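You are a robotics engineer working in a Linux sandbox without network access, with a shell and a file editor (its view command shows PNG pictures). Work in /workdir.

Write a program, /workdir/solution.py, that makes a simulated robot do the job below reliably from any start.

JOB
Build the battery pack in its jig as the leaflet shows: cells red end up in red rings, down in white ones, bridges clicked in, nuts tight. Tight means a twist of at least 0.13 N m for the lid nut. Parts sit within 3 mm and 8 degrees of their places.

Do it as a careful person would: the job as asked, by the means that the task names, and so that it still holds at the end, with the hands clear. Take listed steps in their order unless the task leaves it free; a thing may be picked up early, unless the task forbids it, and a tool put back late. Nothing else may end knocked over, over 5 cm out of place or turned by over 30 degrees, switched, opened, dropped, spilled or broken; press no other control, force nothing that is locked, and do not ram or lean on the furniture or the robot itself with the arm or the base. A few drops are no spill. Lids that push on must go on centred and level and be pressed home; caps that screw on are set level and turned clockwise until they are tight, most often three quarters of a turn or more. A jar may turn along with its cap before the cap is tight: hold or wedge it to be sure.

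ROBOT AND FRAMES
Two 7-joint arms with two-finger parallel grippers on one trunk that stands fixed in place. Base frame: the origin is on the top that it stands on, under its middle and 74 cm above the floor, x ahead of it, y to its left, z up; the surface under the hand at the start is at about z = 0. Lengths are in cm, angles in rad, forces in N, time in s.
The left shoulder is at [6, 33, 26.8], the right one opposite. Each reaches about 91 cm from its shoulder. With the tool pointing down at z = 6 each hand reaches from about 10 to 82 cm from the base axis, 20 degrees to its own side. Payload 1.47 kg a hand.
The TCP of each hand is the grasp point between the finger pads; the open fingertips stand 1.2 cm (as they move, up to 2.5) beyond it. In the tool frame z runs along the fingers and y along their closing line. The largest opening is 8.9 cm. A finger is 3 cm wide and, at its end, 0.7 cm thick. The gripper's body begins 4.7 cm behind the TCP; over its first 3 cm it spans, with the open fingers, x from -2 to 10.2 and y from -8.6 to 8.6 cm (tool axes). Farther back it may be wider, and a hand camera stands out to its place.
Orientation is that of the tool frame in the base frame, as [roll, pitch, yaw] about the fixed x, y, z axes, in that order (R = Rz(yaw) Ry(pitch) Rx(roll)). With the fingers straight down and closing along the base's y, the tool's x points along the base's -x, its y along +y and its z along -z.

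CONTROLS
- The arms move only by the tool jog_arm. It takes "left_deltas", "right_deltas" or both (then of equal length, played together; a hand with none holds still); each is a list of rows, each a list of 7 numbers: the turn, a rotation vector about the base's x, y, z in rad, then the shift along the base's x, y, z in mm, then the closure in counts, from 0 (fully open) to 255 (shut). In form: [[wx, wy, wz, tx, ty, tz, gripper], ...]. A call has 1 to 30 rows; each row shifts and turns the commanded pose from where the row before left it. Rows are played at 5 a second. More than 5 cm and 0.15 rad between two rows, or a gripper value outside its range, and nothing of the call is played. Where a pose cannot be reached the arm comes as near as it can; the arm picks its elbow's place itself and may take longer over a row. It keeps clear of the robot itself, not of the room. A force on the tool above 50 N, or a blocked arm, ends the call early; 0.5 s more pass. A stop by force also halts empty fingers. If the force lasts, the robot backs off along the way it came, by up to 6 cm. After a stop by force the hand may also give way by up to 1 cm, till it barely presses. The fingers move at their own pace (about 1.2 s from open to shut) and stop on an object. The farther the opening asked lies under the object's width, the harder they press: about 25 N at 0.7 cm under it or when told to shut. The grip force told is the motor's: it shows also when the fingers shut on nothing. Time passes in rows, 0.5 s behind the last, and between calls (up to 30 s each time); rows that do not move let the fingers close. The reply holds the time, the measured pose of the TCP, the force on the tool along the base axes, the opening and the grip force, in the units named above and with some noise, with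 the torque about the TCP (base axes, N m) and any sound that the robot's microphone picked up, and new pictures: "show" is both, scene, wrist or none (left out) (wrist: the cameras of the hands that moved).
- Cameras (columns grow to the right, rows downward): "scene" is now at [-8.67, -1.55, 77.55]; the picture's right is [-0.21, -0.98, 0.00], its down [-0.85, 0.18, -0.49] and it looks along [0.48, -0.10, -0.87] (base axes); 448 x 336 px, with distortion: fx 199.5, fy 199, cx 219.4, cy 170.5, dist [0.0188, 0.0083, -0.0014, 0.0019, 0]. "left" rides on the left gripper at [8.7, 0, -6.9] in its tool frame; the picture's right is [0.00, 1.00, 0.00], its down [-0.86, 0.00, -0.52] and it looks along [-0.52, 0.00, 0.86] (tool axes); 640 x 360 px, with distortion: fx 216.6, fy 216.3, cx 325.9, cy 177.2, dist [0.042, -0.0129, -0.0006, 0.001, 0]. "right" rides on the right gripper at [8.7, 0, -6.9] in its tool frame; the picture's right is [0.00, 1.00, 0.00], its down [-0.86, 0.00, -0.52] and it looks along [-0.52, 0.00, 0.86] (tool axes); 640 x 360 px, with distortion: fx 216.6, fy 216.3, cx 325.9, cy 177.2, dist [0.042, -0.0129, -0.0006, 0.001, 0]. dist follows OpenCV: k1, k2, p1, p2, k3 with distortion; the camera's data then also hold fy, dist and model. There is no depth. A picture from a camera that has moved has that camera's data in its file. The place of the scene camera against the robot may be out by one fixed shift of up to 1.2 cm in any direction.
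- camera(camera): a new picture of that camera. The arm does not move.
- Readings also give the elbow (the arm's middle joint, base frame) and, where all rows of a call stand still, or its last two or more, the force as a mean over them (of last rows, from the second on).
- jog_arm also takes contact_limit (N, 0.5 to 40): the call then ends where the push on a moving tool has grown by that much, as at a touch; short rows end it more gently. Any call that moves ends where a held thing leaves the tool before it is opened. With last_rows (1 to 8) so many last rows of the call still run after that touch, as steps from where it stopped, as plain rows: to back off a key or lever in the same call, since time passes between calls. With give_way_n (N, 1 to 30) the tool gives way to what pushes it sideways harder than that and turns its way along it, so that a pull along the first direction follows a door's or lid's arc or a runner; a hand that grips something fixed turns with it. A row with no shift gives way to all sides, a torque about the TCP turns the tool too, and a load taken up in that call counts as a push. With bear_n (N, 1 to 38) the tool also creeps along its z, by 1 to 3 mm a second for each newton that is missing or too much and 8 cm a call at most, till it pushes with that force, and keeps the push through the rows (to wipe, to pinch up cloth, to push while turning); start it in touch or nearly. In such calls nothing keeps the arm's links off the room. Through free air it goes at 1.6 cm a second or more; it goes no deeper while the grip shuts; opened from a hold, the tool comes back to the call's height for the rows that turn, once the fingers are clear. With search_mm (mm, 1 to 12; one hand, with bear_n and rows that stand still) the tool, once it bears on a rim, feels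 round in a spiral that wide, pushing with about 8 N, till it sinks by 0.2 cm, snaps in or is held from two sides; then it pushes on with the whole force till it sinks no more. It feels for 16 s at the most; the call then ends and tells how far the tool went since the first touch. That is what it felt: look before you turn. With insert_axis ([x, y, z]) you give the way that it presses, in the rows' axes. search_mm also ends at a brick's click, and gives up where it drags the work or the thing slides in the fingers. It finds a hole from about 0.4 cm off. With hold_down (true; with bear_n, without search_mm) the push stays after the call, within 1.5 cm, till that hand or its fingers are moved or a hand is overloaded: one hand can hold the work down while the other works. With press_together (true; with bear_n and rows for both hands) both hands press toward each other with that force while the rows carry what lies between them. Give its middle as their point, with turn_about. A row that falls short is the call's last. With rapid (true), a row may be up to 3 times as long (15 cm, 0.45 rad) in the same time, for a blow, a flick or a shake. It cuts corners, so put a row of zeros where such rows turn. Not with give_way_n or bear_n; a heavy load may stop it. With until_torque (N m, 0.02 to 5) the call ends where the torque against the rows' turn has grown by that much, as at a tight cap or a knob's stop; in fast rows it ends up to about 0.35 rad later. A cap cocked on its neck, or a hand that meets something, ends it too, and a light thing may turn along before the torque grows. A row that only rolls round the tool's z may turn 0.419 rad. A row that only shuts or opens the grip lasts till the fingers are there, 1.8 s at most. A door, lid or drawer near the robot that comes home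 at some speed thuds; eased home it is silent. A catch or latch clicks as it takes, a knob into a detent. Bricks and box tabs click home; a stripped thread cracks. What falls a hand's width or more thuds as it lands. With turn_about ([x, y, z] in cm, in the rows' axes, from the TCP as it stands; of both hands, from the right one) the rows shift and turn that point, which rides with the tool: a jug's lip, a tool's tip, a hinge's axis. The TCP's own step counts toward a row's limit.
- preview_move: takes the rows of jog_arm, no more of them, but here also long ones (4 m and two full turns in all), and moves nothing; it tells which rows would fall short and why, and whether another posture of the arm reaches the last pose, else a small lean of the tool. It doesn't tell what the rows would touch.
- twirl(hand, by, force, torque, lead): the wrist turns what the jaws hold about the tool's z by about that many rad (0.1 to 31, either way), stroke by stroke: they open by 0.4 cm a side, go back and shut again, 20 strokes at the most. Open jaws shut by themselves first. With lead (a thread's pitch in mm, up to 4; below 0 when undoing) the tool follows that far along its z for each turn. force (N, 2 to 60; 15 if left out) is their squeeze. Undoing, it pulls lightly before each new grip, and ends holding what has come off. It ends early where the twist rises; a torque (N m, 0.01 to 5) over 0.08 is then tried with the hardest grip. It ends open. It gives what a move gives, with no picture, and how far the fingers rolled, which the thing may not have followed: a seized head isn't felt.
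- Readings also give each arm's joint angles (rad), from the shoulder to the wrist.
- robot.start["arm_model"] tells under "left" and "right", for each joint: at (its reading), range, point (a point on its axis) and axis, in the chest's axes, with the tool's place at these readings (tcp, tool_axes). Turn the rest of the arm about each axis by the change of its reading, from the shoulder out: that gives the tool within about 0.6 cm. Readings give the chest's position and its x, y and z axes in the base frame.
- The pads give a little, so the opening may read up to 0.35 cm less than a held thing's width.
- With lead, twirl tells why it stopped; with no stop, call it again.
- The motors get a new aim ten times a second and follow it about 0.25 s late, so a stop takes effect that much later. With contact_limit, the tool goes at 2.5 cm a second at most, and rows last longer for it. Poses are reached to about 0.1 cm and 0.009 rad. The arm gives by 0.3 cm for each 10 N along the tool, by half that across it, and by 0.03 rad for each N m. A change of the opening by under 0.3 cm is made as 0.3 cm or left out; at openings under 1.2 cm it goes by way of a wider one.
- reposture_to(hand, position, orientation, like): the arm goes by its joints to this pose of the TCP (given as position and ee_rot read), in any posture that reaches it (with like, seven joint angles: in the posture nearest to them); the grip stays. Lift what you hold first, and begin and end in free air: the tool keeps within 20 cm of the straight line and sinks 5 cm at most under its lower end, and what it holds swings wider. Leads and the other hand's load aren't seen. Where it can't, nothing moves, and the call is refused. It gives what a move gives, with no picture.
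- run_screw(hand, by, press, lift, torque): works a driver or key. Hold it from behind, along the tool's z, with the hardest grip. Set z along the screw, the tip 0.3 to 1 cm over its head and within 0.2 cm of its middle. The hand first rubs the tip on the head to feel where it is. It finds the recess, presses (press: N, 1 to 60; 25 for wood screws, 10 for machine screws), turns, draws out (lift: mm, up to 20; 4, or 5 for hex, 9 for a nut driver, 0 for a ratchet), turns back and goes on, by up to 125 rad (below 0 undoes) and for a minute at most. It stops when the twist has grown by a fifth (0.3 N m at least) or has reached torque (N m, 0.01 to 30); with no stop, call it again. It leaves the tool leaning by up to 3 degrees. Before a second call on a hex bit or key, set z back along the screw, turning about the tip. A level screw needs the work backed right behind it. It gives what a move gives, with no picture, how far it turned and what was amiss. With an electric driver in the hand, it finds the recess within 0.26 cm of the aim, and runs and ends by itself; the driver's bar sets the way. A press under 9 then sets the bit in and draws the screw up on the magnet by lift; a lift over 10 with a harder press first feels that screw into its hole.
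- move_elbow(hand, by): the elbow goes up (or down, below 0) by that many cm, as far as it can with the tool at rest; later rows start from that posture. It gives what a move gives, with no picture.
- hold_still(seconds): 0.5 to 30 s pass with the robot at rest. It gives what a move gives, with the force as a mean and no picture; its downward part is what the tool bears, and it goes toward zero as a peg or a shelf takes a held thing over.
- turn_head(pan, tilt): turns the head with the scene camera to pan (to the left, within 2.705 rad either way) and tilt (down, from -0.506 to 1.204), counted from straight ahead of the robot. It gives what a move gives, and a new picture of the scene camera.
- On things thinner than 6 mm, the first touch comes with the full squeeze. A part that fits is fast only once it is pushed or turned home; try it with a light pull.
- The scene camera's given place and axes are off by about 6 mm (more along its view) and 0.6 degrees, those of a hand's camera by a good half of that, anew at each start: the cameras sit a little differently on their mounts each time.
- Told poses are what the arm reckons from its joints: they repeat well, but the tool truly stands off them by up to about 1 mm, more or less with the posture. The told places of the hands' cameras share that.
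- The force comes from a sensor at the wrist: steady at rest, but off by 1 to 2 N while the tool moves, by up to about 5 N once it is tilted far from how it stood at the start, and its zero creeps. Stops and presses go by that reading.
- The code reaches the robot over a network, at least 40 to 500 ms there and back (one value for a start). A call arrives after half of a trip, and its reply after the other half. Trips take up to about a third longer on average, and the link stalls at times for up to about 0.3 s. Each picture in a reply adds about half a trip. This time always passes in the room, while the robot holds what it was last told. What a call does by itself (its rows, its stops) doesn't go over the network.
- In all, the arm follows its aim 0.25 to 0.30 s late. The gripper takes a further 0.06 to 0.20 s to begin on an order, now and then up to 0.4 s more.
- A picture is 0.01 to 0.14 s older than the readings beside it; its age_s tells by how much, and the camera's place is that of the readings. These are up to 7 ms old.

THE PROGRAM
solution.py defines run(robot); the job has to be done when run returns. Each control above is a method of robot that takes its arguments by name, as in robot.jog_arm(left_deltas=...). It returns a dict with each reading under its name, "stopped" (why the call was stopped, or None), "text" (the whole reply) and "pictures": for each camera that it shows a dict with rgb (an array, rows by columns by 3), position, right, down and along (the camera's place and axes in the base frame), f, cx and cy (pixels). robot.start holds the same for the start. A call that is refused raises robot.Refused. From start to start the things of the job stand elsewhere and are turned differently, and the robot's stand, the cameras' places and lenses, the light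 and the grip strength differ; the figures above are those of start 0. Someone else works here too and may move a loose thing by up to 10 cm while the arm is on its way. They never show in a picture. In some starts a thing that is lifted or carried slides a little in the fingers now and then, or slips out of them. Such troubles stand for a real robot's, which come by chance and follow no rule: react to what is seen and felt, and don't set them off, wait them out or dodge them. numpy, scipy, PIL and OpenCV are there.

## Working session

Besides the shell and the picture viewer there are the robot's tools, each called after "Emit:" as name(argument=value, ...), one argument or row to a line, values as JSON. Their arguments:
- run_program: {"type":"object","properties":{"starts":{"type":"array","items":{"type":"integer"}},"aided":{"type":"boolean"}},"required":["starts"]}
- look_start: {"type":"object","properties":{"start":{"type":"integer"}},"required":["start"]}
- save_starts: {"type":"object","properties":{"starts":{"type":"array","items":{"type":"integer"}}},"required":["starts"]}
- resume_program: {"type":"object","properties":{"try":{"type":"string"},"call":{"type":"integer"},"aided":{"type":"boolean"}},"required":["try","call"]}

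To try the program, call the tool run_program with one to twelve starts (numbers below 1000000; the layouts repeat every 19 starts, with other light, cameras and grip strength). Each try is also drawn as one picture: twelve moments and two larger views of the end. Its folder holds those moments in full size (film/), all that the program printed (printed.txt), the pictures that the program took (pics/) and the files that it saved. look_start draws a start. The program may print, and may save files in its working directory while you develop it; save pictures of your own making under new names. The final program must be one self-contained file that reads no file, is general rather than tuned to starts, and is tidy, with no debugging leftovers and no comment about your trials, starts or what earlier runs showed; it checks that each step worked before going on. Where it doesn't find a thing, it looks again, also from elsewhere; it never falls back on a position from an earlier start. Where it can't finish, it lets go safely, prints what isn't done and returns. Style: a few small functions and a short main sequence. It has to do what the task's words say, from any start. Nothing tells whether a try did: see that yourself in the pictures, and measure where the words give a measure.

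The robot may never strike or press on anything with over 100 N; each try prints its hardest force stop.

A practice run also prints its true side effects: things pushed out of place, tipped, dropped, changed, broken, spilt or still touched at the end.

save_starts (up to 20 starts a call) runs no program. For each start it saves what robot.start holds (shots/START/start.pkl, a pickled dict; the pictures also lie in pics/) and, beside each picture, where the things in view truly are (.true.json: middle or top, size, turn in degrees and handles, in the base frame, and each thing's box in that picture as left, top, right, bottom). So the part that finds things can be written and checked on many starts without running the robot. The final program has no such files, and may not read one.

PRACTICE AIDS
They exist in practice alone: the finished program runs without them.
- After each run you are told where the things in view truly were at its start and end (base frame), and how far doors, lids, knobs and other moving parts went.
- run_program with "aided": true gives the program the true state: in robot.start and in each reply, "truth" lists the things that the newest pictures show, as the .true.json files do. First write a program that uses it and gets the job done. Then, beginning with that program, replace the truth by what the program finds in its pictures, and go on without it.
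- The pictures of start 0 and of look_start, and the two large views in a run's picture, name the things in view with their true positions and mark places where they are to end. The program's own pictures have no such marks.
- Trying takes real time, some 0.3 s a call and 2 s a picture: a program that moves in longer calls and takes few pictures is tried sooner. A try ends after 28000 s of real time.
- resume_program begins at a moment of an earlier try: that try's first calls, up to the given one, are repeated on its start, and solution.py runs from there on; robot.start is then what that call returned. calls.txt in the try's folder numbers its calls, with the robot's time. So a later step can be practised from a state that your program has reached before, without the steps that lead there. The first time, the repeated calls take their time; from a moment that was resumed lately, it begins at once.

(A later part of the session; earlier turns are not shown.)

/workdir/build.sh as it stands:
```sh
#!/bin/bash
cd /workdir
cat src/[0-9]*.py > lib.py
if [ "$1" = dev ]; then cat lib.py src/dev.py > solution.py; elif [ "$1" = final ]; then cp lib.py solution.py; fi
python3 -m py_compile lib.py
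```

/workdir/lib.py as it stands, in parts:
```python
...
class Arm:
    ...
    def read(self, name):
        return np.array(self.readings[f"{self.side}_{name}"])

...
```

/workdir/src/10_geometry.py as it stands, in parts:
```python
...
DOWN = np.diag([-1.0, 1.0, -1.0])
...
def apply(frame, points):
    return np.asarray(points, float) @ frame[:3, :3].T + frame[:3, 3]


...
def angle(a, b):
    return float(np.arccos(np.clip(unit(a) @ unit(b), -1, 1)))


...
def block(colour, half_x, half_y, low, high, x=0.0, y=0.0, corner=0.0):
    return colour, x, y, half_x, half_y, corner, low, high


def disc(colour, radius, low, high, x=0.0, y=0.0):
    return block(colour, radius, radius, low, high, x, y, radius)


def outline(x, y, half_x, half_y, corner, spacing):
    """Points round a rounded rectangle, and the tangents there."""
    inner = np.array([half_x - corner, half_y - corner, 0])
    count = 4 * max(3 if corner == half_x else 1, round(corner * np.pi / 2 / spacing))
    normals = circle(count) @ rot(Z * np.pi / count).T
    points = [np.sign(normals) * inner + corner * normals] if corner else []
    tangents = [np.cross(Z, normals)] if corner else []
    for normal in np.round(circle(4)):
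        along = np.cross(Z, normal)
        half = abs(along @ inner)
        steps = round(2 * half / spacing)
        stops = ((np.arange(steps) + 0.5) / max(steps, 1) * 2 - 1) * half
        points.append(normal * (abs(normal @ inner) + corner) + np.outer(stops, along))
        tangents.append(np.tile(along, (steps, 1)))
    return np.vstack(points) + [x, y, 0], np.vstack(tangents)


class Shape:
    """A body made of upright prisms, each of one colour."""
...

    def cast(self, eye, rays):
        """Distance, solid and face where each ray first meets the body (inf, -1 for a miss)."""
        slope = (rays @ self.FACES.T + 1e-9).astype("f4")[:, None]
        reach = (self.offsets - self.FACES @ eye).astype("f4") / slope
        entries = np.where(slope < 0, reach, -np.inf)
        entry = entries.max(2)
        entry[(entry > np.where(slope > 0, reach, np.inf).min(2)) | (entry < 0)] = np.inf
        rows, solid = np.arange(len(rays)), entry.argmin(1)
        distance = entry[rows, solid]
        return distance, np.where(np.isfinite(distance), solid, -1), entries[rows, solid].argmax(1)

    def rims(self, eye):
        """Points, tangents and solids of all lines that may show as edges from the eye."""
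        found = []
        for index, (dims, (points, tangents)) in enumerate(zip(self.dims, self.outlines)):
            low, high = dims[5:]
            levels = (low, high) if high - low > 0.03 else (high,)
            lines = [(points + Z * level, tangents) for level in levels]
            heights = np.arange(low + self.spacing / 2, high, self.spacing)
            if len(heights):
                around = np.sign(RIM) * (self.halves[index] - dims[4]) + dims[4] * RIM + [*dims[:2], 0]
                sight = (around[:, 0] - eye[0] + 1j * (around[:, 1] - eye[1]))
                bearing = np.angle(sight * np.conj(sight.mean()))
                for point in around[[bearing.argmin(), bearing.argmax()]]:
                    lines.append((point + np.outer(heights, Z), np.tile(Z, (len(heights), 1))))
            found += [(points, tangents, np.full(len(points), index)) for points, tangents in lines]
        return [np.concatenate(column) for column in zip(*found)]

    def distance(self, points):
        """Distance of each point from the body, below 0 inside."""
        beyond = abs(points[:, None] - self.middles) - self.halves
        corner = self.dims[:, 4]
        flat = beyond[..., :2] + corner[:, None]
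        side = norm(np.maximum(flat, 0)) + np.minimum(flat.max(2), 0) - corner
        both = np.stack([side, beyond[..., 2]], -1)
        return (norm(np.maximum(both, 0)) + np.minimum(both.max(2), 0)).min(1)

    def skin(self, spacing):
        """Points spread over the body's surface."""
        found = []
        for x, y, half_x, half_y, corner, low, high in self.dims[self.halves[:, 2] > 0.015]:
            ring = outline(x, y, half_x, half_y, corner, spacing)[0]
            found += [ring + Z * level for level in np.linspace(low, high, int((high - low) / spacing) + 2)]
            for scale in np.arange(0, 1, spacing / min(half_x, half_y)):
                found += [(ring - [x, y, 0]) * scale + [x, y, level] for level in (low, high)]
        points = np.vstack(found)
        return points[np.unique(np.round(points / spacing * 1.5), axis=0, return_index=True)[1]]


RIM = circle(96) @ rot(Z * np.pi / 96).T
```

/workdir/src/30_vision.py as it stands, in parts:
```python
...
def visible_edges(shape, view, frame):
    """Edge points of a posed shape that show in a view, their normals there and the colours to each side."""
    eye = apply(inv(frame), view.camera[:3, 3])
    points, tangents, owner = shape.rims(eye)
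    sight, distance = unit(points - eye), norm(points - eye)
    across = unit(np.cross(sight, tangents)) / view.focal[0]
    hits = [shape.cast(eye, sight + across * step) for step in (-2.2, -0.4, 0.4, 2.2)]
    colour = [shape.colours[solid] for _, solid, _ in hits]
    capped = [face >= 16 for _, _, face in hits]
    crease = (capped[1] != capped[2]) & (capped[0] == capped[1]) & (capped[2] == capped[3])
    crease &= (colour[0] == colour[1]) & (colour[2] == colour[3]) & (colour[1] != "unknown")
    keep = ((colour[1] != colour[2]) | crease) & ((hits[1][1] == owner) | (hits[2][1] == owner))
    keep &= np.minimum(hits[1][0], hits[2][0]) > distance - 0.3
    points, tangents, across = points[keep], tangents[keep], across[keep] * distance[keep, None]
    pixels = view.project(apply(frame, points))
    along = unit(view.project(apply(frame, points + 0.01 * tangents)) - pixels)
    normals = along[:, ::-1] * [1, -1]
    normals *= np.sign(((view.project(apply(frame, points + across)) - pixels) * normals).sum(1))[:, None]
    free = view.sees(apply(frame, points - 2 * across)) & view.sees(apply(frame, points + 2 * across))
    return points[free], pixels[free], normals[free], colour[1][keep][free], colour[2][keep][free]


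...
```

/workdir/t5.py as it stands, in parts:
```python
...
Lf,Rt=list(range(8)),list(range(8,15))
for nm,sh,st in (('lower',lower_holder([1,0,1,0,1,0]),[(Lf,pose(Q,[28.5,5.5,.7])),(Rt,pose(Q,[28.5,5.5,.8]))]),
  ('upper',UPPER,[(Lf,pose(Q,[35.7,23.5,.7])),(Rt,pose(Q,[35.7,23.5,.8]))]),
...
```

View /workdir/v/a.png

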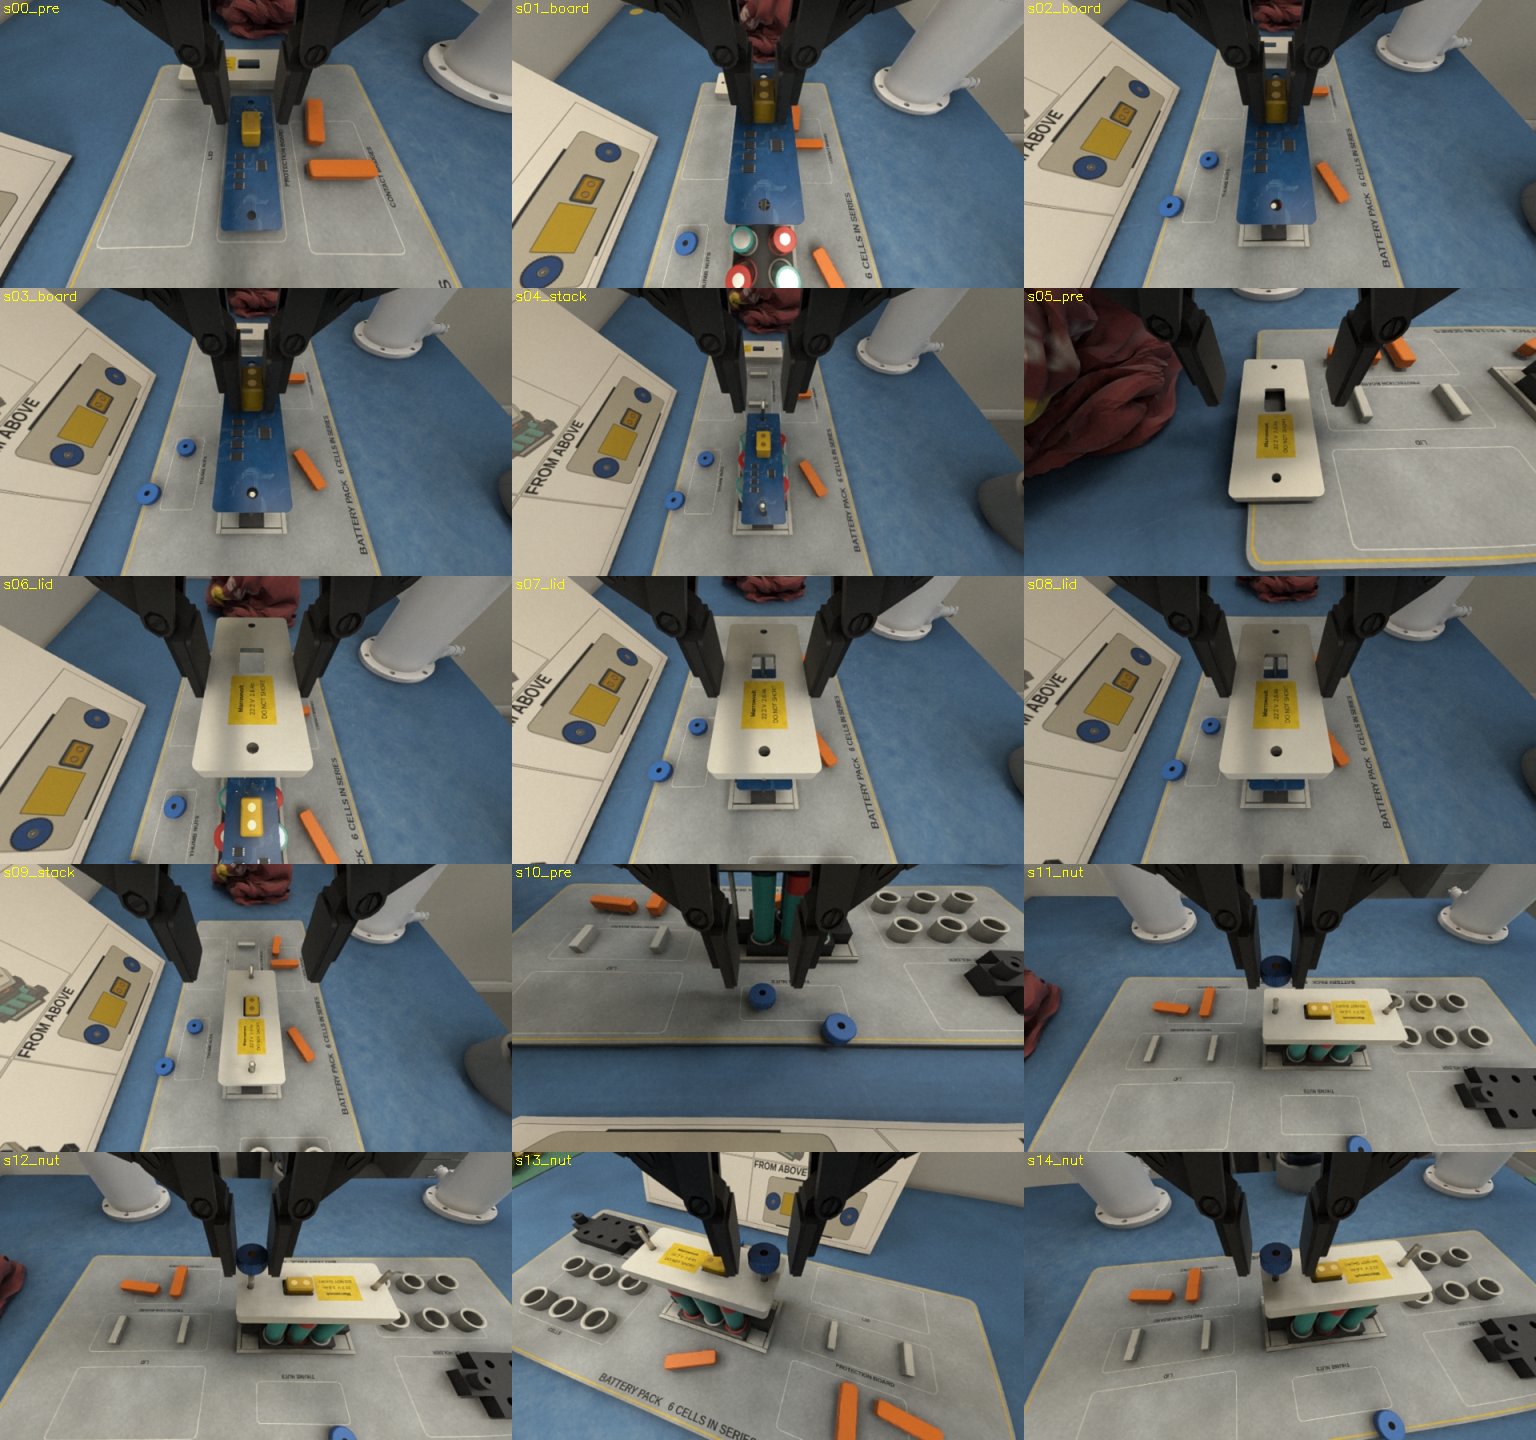

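```bash
cd /workdir
python3 - <<'EOF'
s=open('src/10_geometry.py').read()
a=s.index("    def cast(self, eye, rays):"); b=s.index("    def distance(self, points):"); c=s.index("    def skin(self, spacing):")
s=s[:a]+'''    def cast(self, eye, rays):
        """Distance, solid and face where each ray first meets the body (inf, -1 for a miss)."""
        sight = self.middles - eye
        ray, solid = np.nonzero((sight ** 2).sum(1) - (rays @ sight.T) ** 2 < (self.halves ** 2).sum(1))
        slope = (rays @ self.FACES.T + 1e-9).astype("f4")[ray]
        reach = (self.offsets - self.FACES @ eye).astype("f4")[solid] / slope
        entries = np.where(slope < 0, reach, -np.inf)
        entry = entries.max(1)
        hits = np.flatnonzero((entry > 0) & (entry < np.where(slope > 0, reach, np.inf).min(1)))
        hits = hits[np.argsort(-entry[hits], kind="stable")]
        distances, (solids, faces) = np.full(len(rays), np.inf), np.full((2, len(rays)), -1)
        distances[ray[hits]], solids[ray[hits]], faces[ray[hits]] = entry[hits], solid[hits], entries[hits].argmax(1)
        return distances, solids, faces

    def rims(self, eye):
        """Points, tangents and solids of the lines that each solid turns to the eye."""
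        found = []
        for index, (dims, (points, tangents)) in enumerate(zip(self.dims, self.outlines)):
            low, high = dims[5:]
            facing = (np.cross(tangents, Z) * (eye - points)).sum(1) > 0
            levels = [(high, facing | (eye[2] > high)), (low, facing | (eye[2] < low))][:1 + (high - low > 0.03)]
            lines = [(points[seen] + Z * level, tangents[seen]) for level, seen in levels]
            heights = np.arange(low + self.spacing / 2, high, self.spacing)
            if len(heights) and facing.any():
                around = np.sign(RIM) * (self.halves[index] - dims[4]) + dims[4] * RIM + [*dims[:2], 0]
                sight = around[:, 0] - eye[0] + 1j * (around[:, 1] - eye[1])
                bearing = np.angle(sight * np.conj(sight.mean()))
                for point in around[[bearing.argmin(), bearing.argmax()]]:
                    lines.append((point + np.outer(heights, Z), np.tile(Z, (len(heights), 1))))
            found += [(points, tangents, np.full(len(points), index)) for points, tangents in lines]
        return [np.concatenate(column) for column in zip(*found)]

    def placed(self, frame):
        """The solids as they stand at a pose that is square to the axes."""
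        middles, halves = apply(frame, self.middles), self.halves @ abs(frame[:3, :3]).T
        return [block(colour, half_x, half_y, z - half_z, z + half_z, x, y, corner) for colour, corner, (x, y, z),
                (half_x, half_y, half_z) in zip(self.colours, self.dims[:, 4], middles, halves)]

'''+s[c:]
s=s.replace('''    count = 4 * max(3 if corner == half_x else 1, round(corner * np.pi / 2 / spacing))''','''    count = 4 * max(3 if inner.max() < 0.01 else 1, round(corner * np.pi / 2 / spacing))''')
s=s.replace('''        steps = round(2 * half / spacing)''','''        steps = max(0, round(2 * half / spacing))''')
open('src/10_geometry.py','w').write(s)
s=open('src/30_vision.py').read()
s=s.replace("for step in (-2.2, -0.4, 0.4, 2.2)]","for step in (-2.2, -0.7, 0.7, 2.2)]")
s=s.replace("    keep &= np.minimum(hits[1][0], hits[2][0]) > distance - 0.3\n","    for depth, solid, _ in hits[1:3]:\n        keep &= (solid == owner) | (depth > distance - 0.35)\n")
open('src/30_vision.py','w').write(s)
EOF
cat > src/20_things.py <<'EOF'


# ---------------------------------------------------------------- the things of the job

COLOURS = dict(
    orange=(1.46, 0.78, 0.4), blue=(0.36, 0.58, 0.97), brass=(0.9, 0.7, 0.35), teal=(0.33, 0.66, 0.63),
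    red=(1.1, 0.42, 0.4), dark=(0.42, 0.42, 0.43), white=(1.38, 1.35, 1.28), yellow=(1.25, 1.04, 0.3),
    board=(0.32, 0.52, 0.76), steel=(1.1, 1.1, 1.08), grey=(1.0, 1.0, 1.0))

PLATE = 0.8                      # top of the jig's plate
ROD_TOP, RING_TOP = 10.7, 1.7    # in the pack's frame: x along the pack, z up from the plate
ENDS = (-5.22, 5.22)
POCKETS = [(x, y) for y in (-1.75, 1.75) for x in (-2.6, 0.0, 2.6)]
CUPS = [(x, y) for y in (-6.2, -0.7) for x in (-12.5, -17.0, -21.5)]


def lower_holder(ring_colours):
    rings = [(disc(colour, 1.28, RING_TOP - 0.002, RING_TOP + 0.002, *pocket),
              disc("dark", 1.03, RING_TOP, RING_TOP + 0.004, *pocket)) for pocket, colour in zip(POCKETS, ring_colours)]
    return Shape(block("dark", 4.08, 3.03, 0, RING_TOP), block("dark", 6.2, 1.2, 0, RING_TOP),
                 *(disc("steel", 0.2, RING_TOP, ROD_TOP, x) for x in ENDS), *itertools.chain(*rings))


JIG = Shape(block("grey", 6.9, 3.7, 0, 0.8), *(disc("grey", 1.35, 0, 1.4, *cup) for cup in CUPS),
            *(block("grey", 0.3, 1.5, 0, 1.0, x, 0.8) for x in (13.5, 20.5)))
CELL = Shape(disc("teal", 0.9, 0, 5.35), disc("red", 0.9, 5.35, 6.43), disc("steel", 0.43, 6.43, 6.5),
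             disc("steel", 0.69, -0.002, 0))
UPPER = Shape(block("dark", 4.08, 3.03, 0, 1.4), block("dark", 6.35, 1.2, 0, 1.4),
              *(disc("dark", 0.77, 1.4, 2.5, x) for x in ENDS),
              *(disc("unknown", 0.26, 2.5, 2.502, x) for x in ENDS),
              *(disc("unknown", 0.4, 1.4, 1.402, *pocket) for pocket in POCKETS),
              *(disc("unknown", 1.0, -0.002, 0, *pocket) for pocket in POCKETS))
BRIDGE = Shape(block("orange", 2.5, 0.7, 0.55, 1.4, corner=0.2),
               *(disc("steel", 0.36, 0, 0.55, x) for x in (-1.75, 1.75)), spacing=0.2)
BOARD = Shape(block("board", 6.1, 2.0, 0, 0.18, corner=0.3), block("yellow", 0.96, 0.66, 0.18, 2.2, x=1.2, corner=0.15),
              *(disc("unknown", 0.25, z, z + 0.002, x) for x in ENDS for z in (-0.002, 0.18)))
LID = Shape(block("white", 6.32, 2.8, 0.15, 1.4, corner=0.6),
            block("yellow", 1.74, 1.26, 1.4, 1.402, x=-1.98), block("unknown", 1.1, 0.78, 1.4, 1.402, x=1.22, corner=0.2),
            *(disc("unknown", 0.25, 1.4, 1.402, x) for x in ENDS), *(disc("white", 0.6, 0, 0.15, x) for x in ENDS))
NUT = Shape(disc("blue", 1.07, 0.4, 1.3), disc("brass", 0.7, 0, 0.4), disc("unknown", 0.23, 1.3, 1.302), spacing=0.15)


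def tip_reach(width):
    """How far the fingertips stand beyond the TCP at an opening."""
    return np.sqrt(5.5 ** 2 - (width / 2 - 0.85) ** 2) - 2.96


def gripper(width):
    """The hand at an opening, in the tool frame."""
    tip, gap = tip_reach(width), width / 2
    fingers = [part for side in (-1, 1) for part in (
        block("dark", 1.5, 0.35, tip - 4.2, tip, y=side * (gap + 0.35)),
        block("dark", 0.95, 0.65, tip - 4.6, tip - 1.0, y=side * (gap + 0.65)),
        block("dark", 1.4, 1.0, tip - 6.0, tip - 4.0, y=side * (gap + 1.1)),
        block("dark", 1.2, 2.2, -8.5, tip - 5.6, y=side * (gap * 0.7 + 3.6)))]
    return Shape(*fingers, block("white", 3.0, 5.5, -10, -4.7, corner=1), block("white", 4.2, 5.5, -28, -9, corner=3),
                 block("dark", 1.5, 2.0, -13.2, -8.3, x=-4.6))
EOF
sed -i 's/lower_holder(\[1,0,1,0,1,0\])/lower_holder(["red","white"]*3)/' t5.py; ./build.sh && python3 t5.py
```

```text
lower
  pose [28.403  5.577  0.669] [-0.005  0.007 -0.002] 0.55 [    0.77 38389.29] 1.71
  pose [28.538  5.502  0.734] [ 0.     0.01  -0.001] 0.48 [    0.74 34501.62] 1.37
   dark      0.00   0.00   4.10   3.01   0.19   1.68
   dark     -0.01   0.00   6.19   1.20   0.04   1.65
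   steel    -5.21  -0.01   0.21    -     1.69  10.68
   steel     5.22   0.01   0.21    -     1.70  10.60
   red      -2.58  -1.75   1.29    -      -     1.73
   dark     -2.59  -1.75   0.95    -      -     1.67
   white     0.00  -1.73   1.26    -      -     1.73
   dark      0.00  -1.75   0.94    -      -     1.68
   red       2.58  -1.73   1.29    -      -     1.73
   dark      2.59  -1.74   0.93    -      -     1.73
   white    -2.59   1.73   1.27    -      -     1.74
   dark     -2.59   1.74   0.94    -      -     1.73
   red      -0.00   1.75   1.29    -      -     1.74
   dark     -0.01   1.75   0.94    -      -     1.74
   white     2.59   1.74   1.27    -      -     1.74
   dark      2.58   1.74   0.92    -      -     1.77
   rms 0.3 {'red': [0.92, 0.46, 0.43], 'white': [1.02, 1.0, 0.98], 'dark': [0.48, 0.43, 0.42], 'steel': [0.66, 0.64, 0.6]}
upper
  pose [35.655 23.637  0.644] [ 0.003  0.005 -0.   ] 0.74 [    0.93 40359.49] 0.87
  pose [35.715 23.332  0.658] [-0.011 -0.002 -0.003] 0.64 [    0.97 27396.89] 0.73
   dark      0.00  -0.01   4.10   2.99   0.11   1.40
   dark      0.02  -0.00   6.18   1.19   0.10   1.40
   dark     -5.22   0.02   0.77    -     1.43   2.47
   dark      5.20  -0.00   0.79    -     1.49   2.50
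   unknown  -5.17  -0.01   0.23    -      -     2.56
   unknown   5.20   0.00   0.24    -      -     2.54
   unknown  -2.63  -1.73   0.36    -      -     1.40
   unknown   0.01  -1.76   0.37    -      -     1.45
   unknown   2.60  -1.76   0.38    -      -     1.46
   unknown  -2.61   1.77   0.35    -      -     1.40
   unknown  -0.00   1.73   0.36    -      -     1.43
   unknown   2.60   1.76   0.39    -      -     1.42
   unknown    -      -      -      -      -      -  
   unknown    -      -      -      -      -      -  
   unknown    -      -      -      -      -      -  
   unknown    -      -      -      -      -      -  
   unknown    -      -      -      -      -      -  
   unknown    -      -      -      -      -      -  
   rms 0.22 {'dark': [0.44, 0.44, 0.45]}
lid
  pose [ 36.431 -11.463   0.643] [-0.005 -0.014 -0.002] 0.69 [    0.97 24890.35] 0.77
  pose [ 36.551 -11.458   0.582] [ 0.    -0.002  0.001] 0.64 [    0.97 47167.64] 0.93
   white     0.01   0.00   6.34   2.83   0.15   1.37
   yellow   -2.02   0.01   1.73   1.26    -     1.34
   unknown   1.25   0.01   1.11   0.79    -     1.32
   unknown  -5.24  -0.03   0.24    -      -     1.43
   unknown   5.24   0.01   0.25    -      -     1.36
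   white      -      -      -      -      -      -  
   white      -      -      -      -      -      -  
   rms 0.34 {'white': [1.46, 1.41, 1.31], 'yellow': [1.57, 1.35, 0.46]}
board
  pose [ 29.207 -11.532   1.683] [0.003 0.001 0.002] 0.77 [    0.9  15020.91] 0.57
  pose [ 29.37  -11.405   1.724] [0.005 0.001 0.002] 0.65 [    0.88 23164.84] 0.57
   board     0.06   0.00   6.13   2.00   0.10   0.12
   yellow    1.19   0.01   1.03   0.70   0.30   2.16
   unknown    -      -      -      -      -      -  
   unknown  -5.24  -0.01   0.24    -      -     0.23
   unknown    -      -      -      -      -      -  
   unknown    -     0.00   0.25    -      -     0.29
   rms 0.29 {'board': [0.35, 0.55, 0.75], 'yellow': [1.05, 0.88, 0.34]}
nut
  pose [34.824  8.508  0.603] [0.    0.002 0.008] 0.84 [   0.9 2389. ] 0.42
  pose [34.779 -0.619  0.702] [ 0.001  0.001 -0.006] 0.81 [   0.92 2644.  ] 0.47
   blue       -      -     1.07    -     0.47   1.25
   brass      -      -      -      -      -      -  
   unknown    -      -     0.22    -      -     1.31
   rms 0.21 {'blue': [0.38, 0.6, 0.99], 'brass': [0.72, 0.73, 0.78]}
bridge
  pose [19.494  2.983  0.595] [ 0.002 -0.    -0.043] 0.7 [   0.94 5308.83] 0.55
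  pose [19.764  2.911  0.718] [ 0.001 -0.001 -0.048] 0.63 [   0.92 4627.19] 0.38
   orange     -      -     2.44   0.68   0.66   1.41
   steel      -      -      -      -      -      -  
   steel      -      -      -      -      -      -  
   rms 0.31 {'orange': [1.49, 0.84, 0.44], 'steel': [0.74, 0.63, 0.57]}
cell
  pose [22.225 22.647  0.727] [ 0.002 -0.001 -0.005] 0.62 [   0.8  8180.74] 0.44
  pose [22.436 17.854  7.224] [ 0.002  0.003 -0.022] 0.39 [   0.67 9636.53] 0.52
   teal      0.00  -0.00   0.88    -    -0.02   5.31
   red      -0.01   0.00   0.90    -      -     6.45
   steel     0.01   0.00   0.42    -     6.50   6.50
   steel    -0.00  -0.00   0.68    -      -     0.06
   rms 0.43 {'red': [1.02, 0.61, 0.58], 'teal': [0.53, 0.77, 0.75], 'steel': [1.48, 1.55, 1.58]}
```

View /workdir/v/a.png

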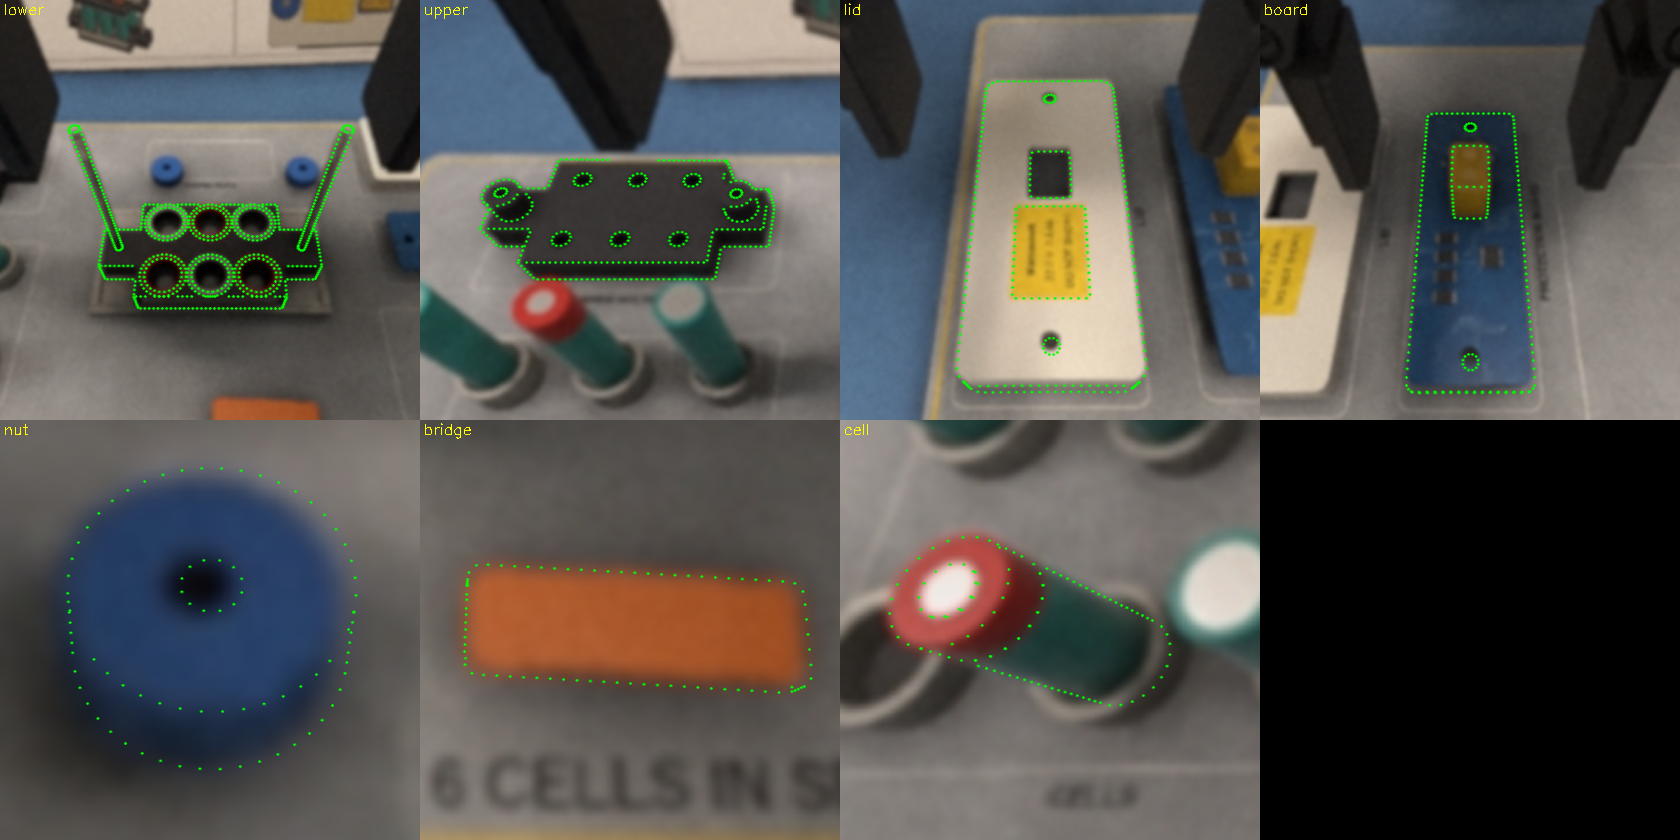

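```bash
cd /workdir; ls; ls src runs; cat build.sh
```

```text
__pycache__
build.sh
kin.py
lib.py
m4.pkl
mos.py
off.py
pics
runs
shots
solution.py
src
start0
t1.py
t2.py
t3.py
t4.py
t5.py
t6.py
t7.py
truth_all.txt
v
xlib.py
xp.py
runs:
002_start2
003_start14
004_start4
005_start17
006_start17
007_start18
008_start14
009_start14
010_start14

src:
10_geometry.py
20_things.py
30_vision.py
40_arms.py
#!/bin/bash
cd /workdir
cat src/[0-9]*.py > lib.py
if [ "$1" = dev ]; then cat lib.py src/dev.py > solution.py; elif [ "$1" = final ]; then cp lib.py solution.py; fi
python3 -m py_compile lib.py
```

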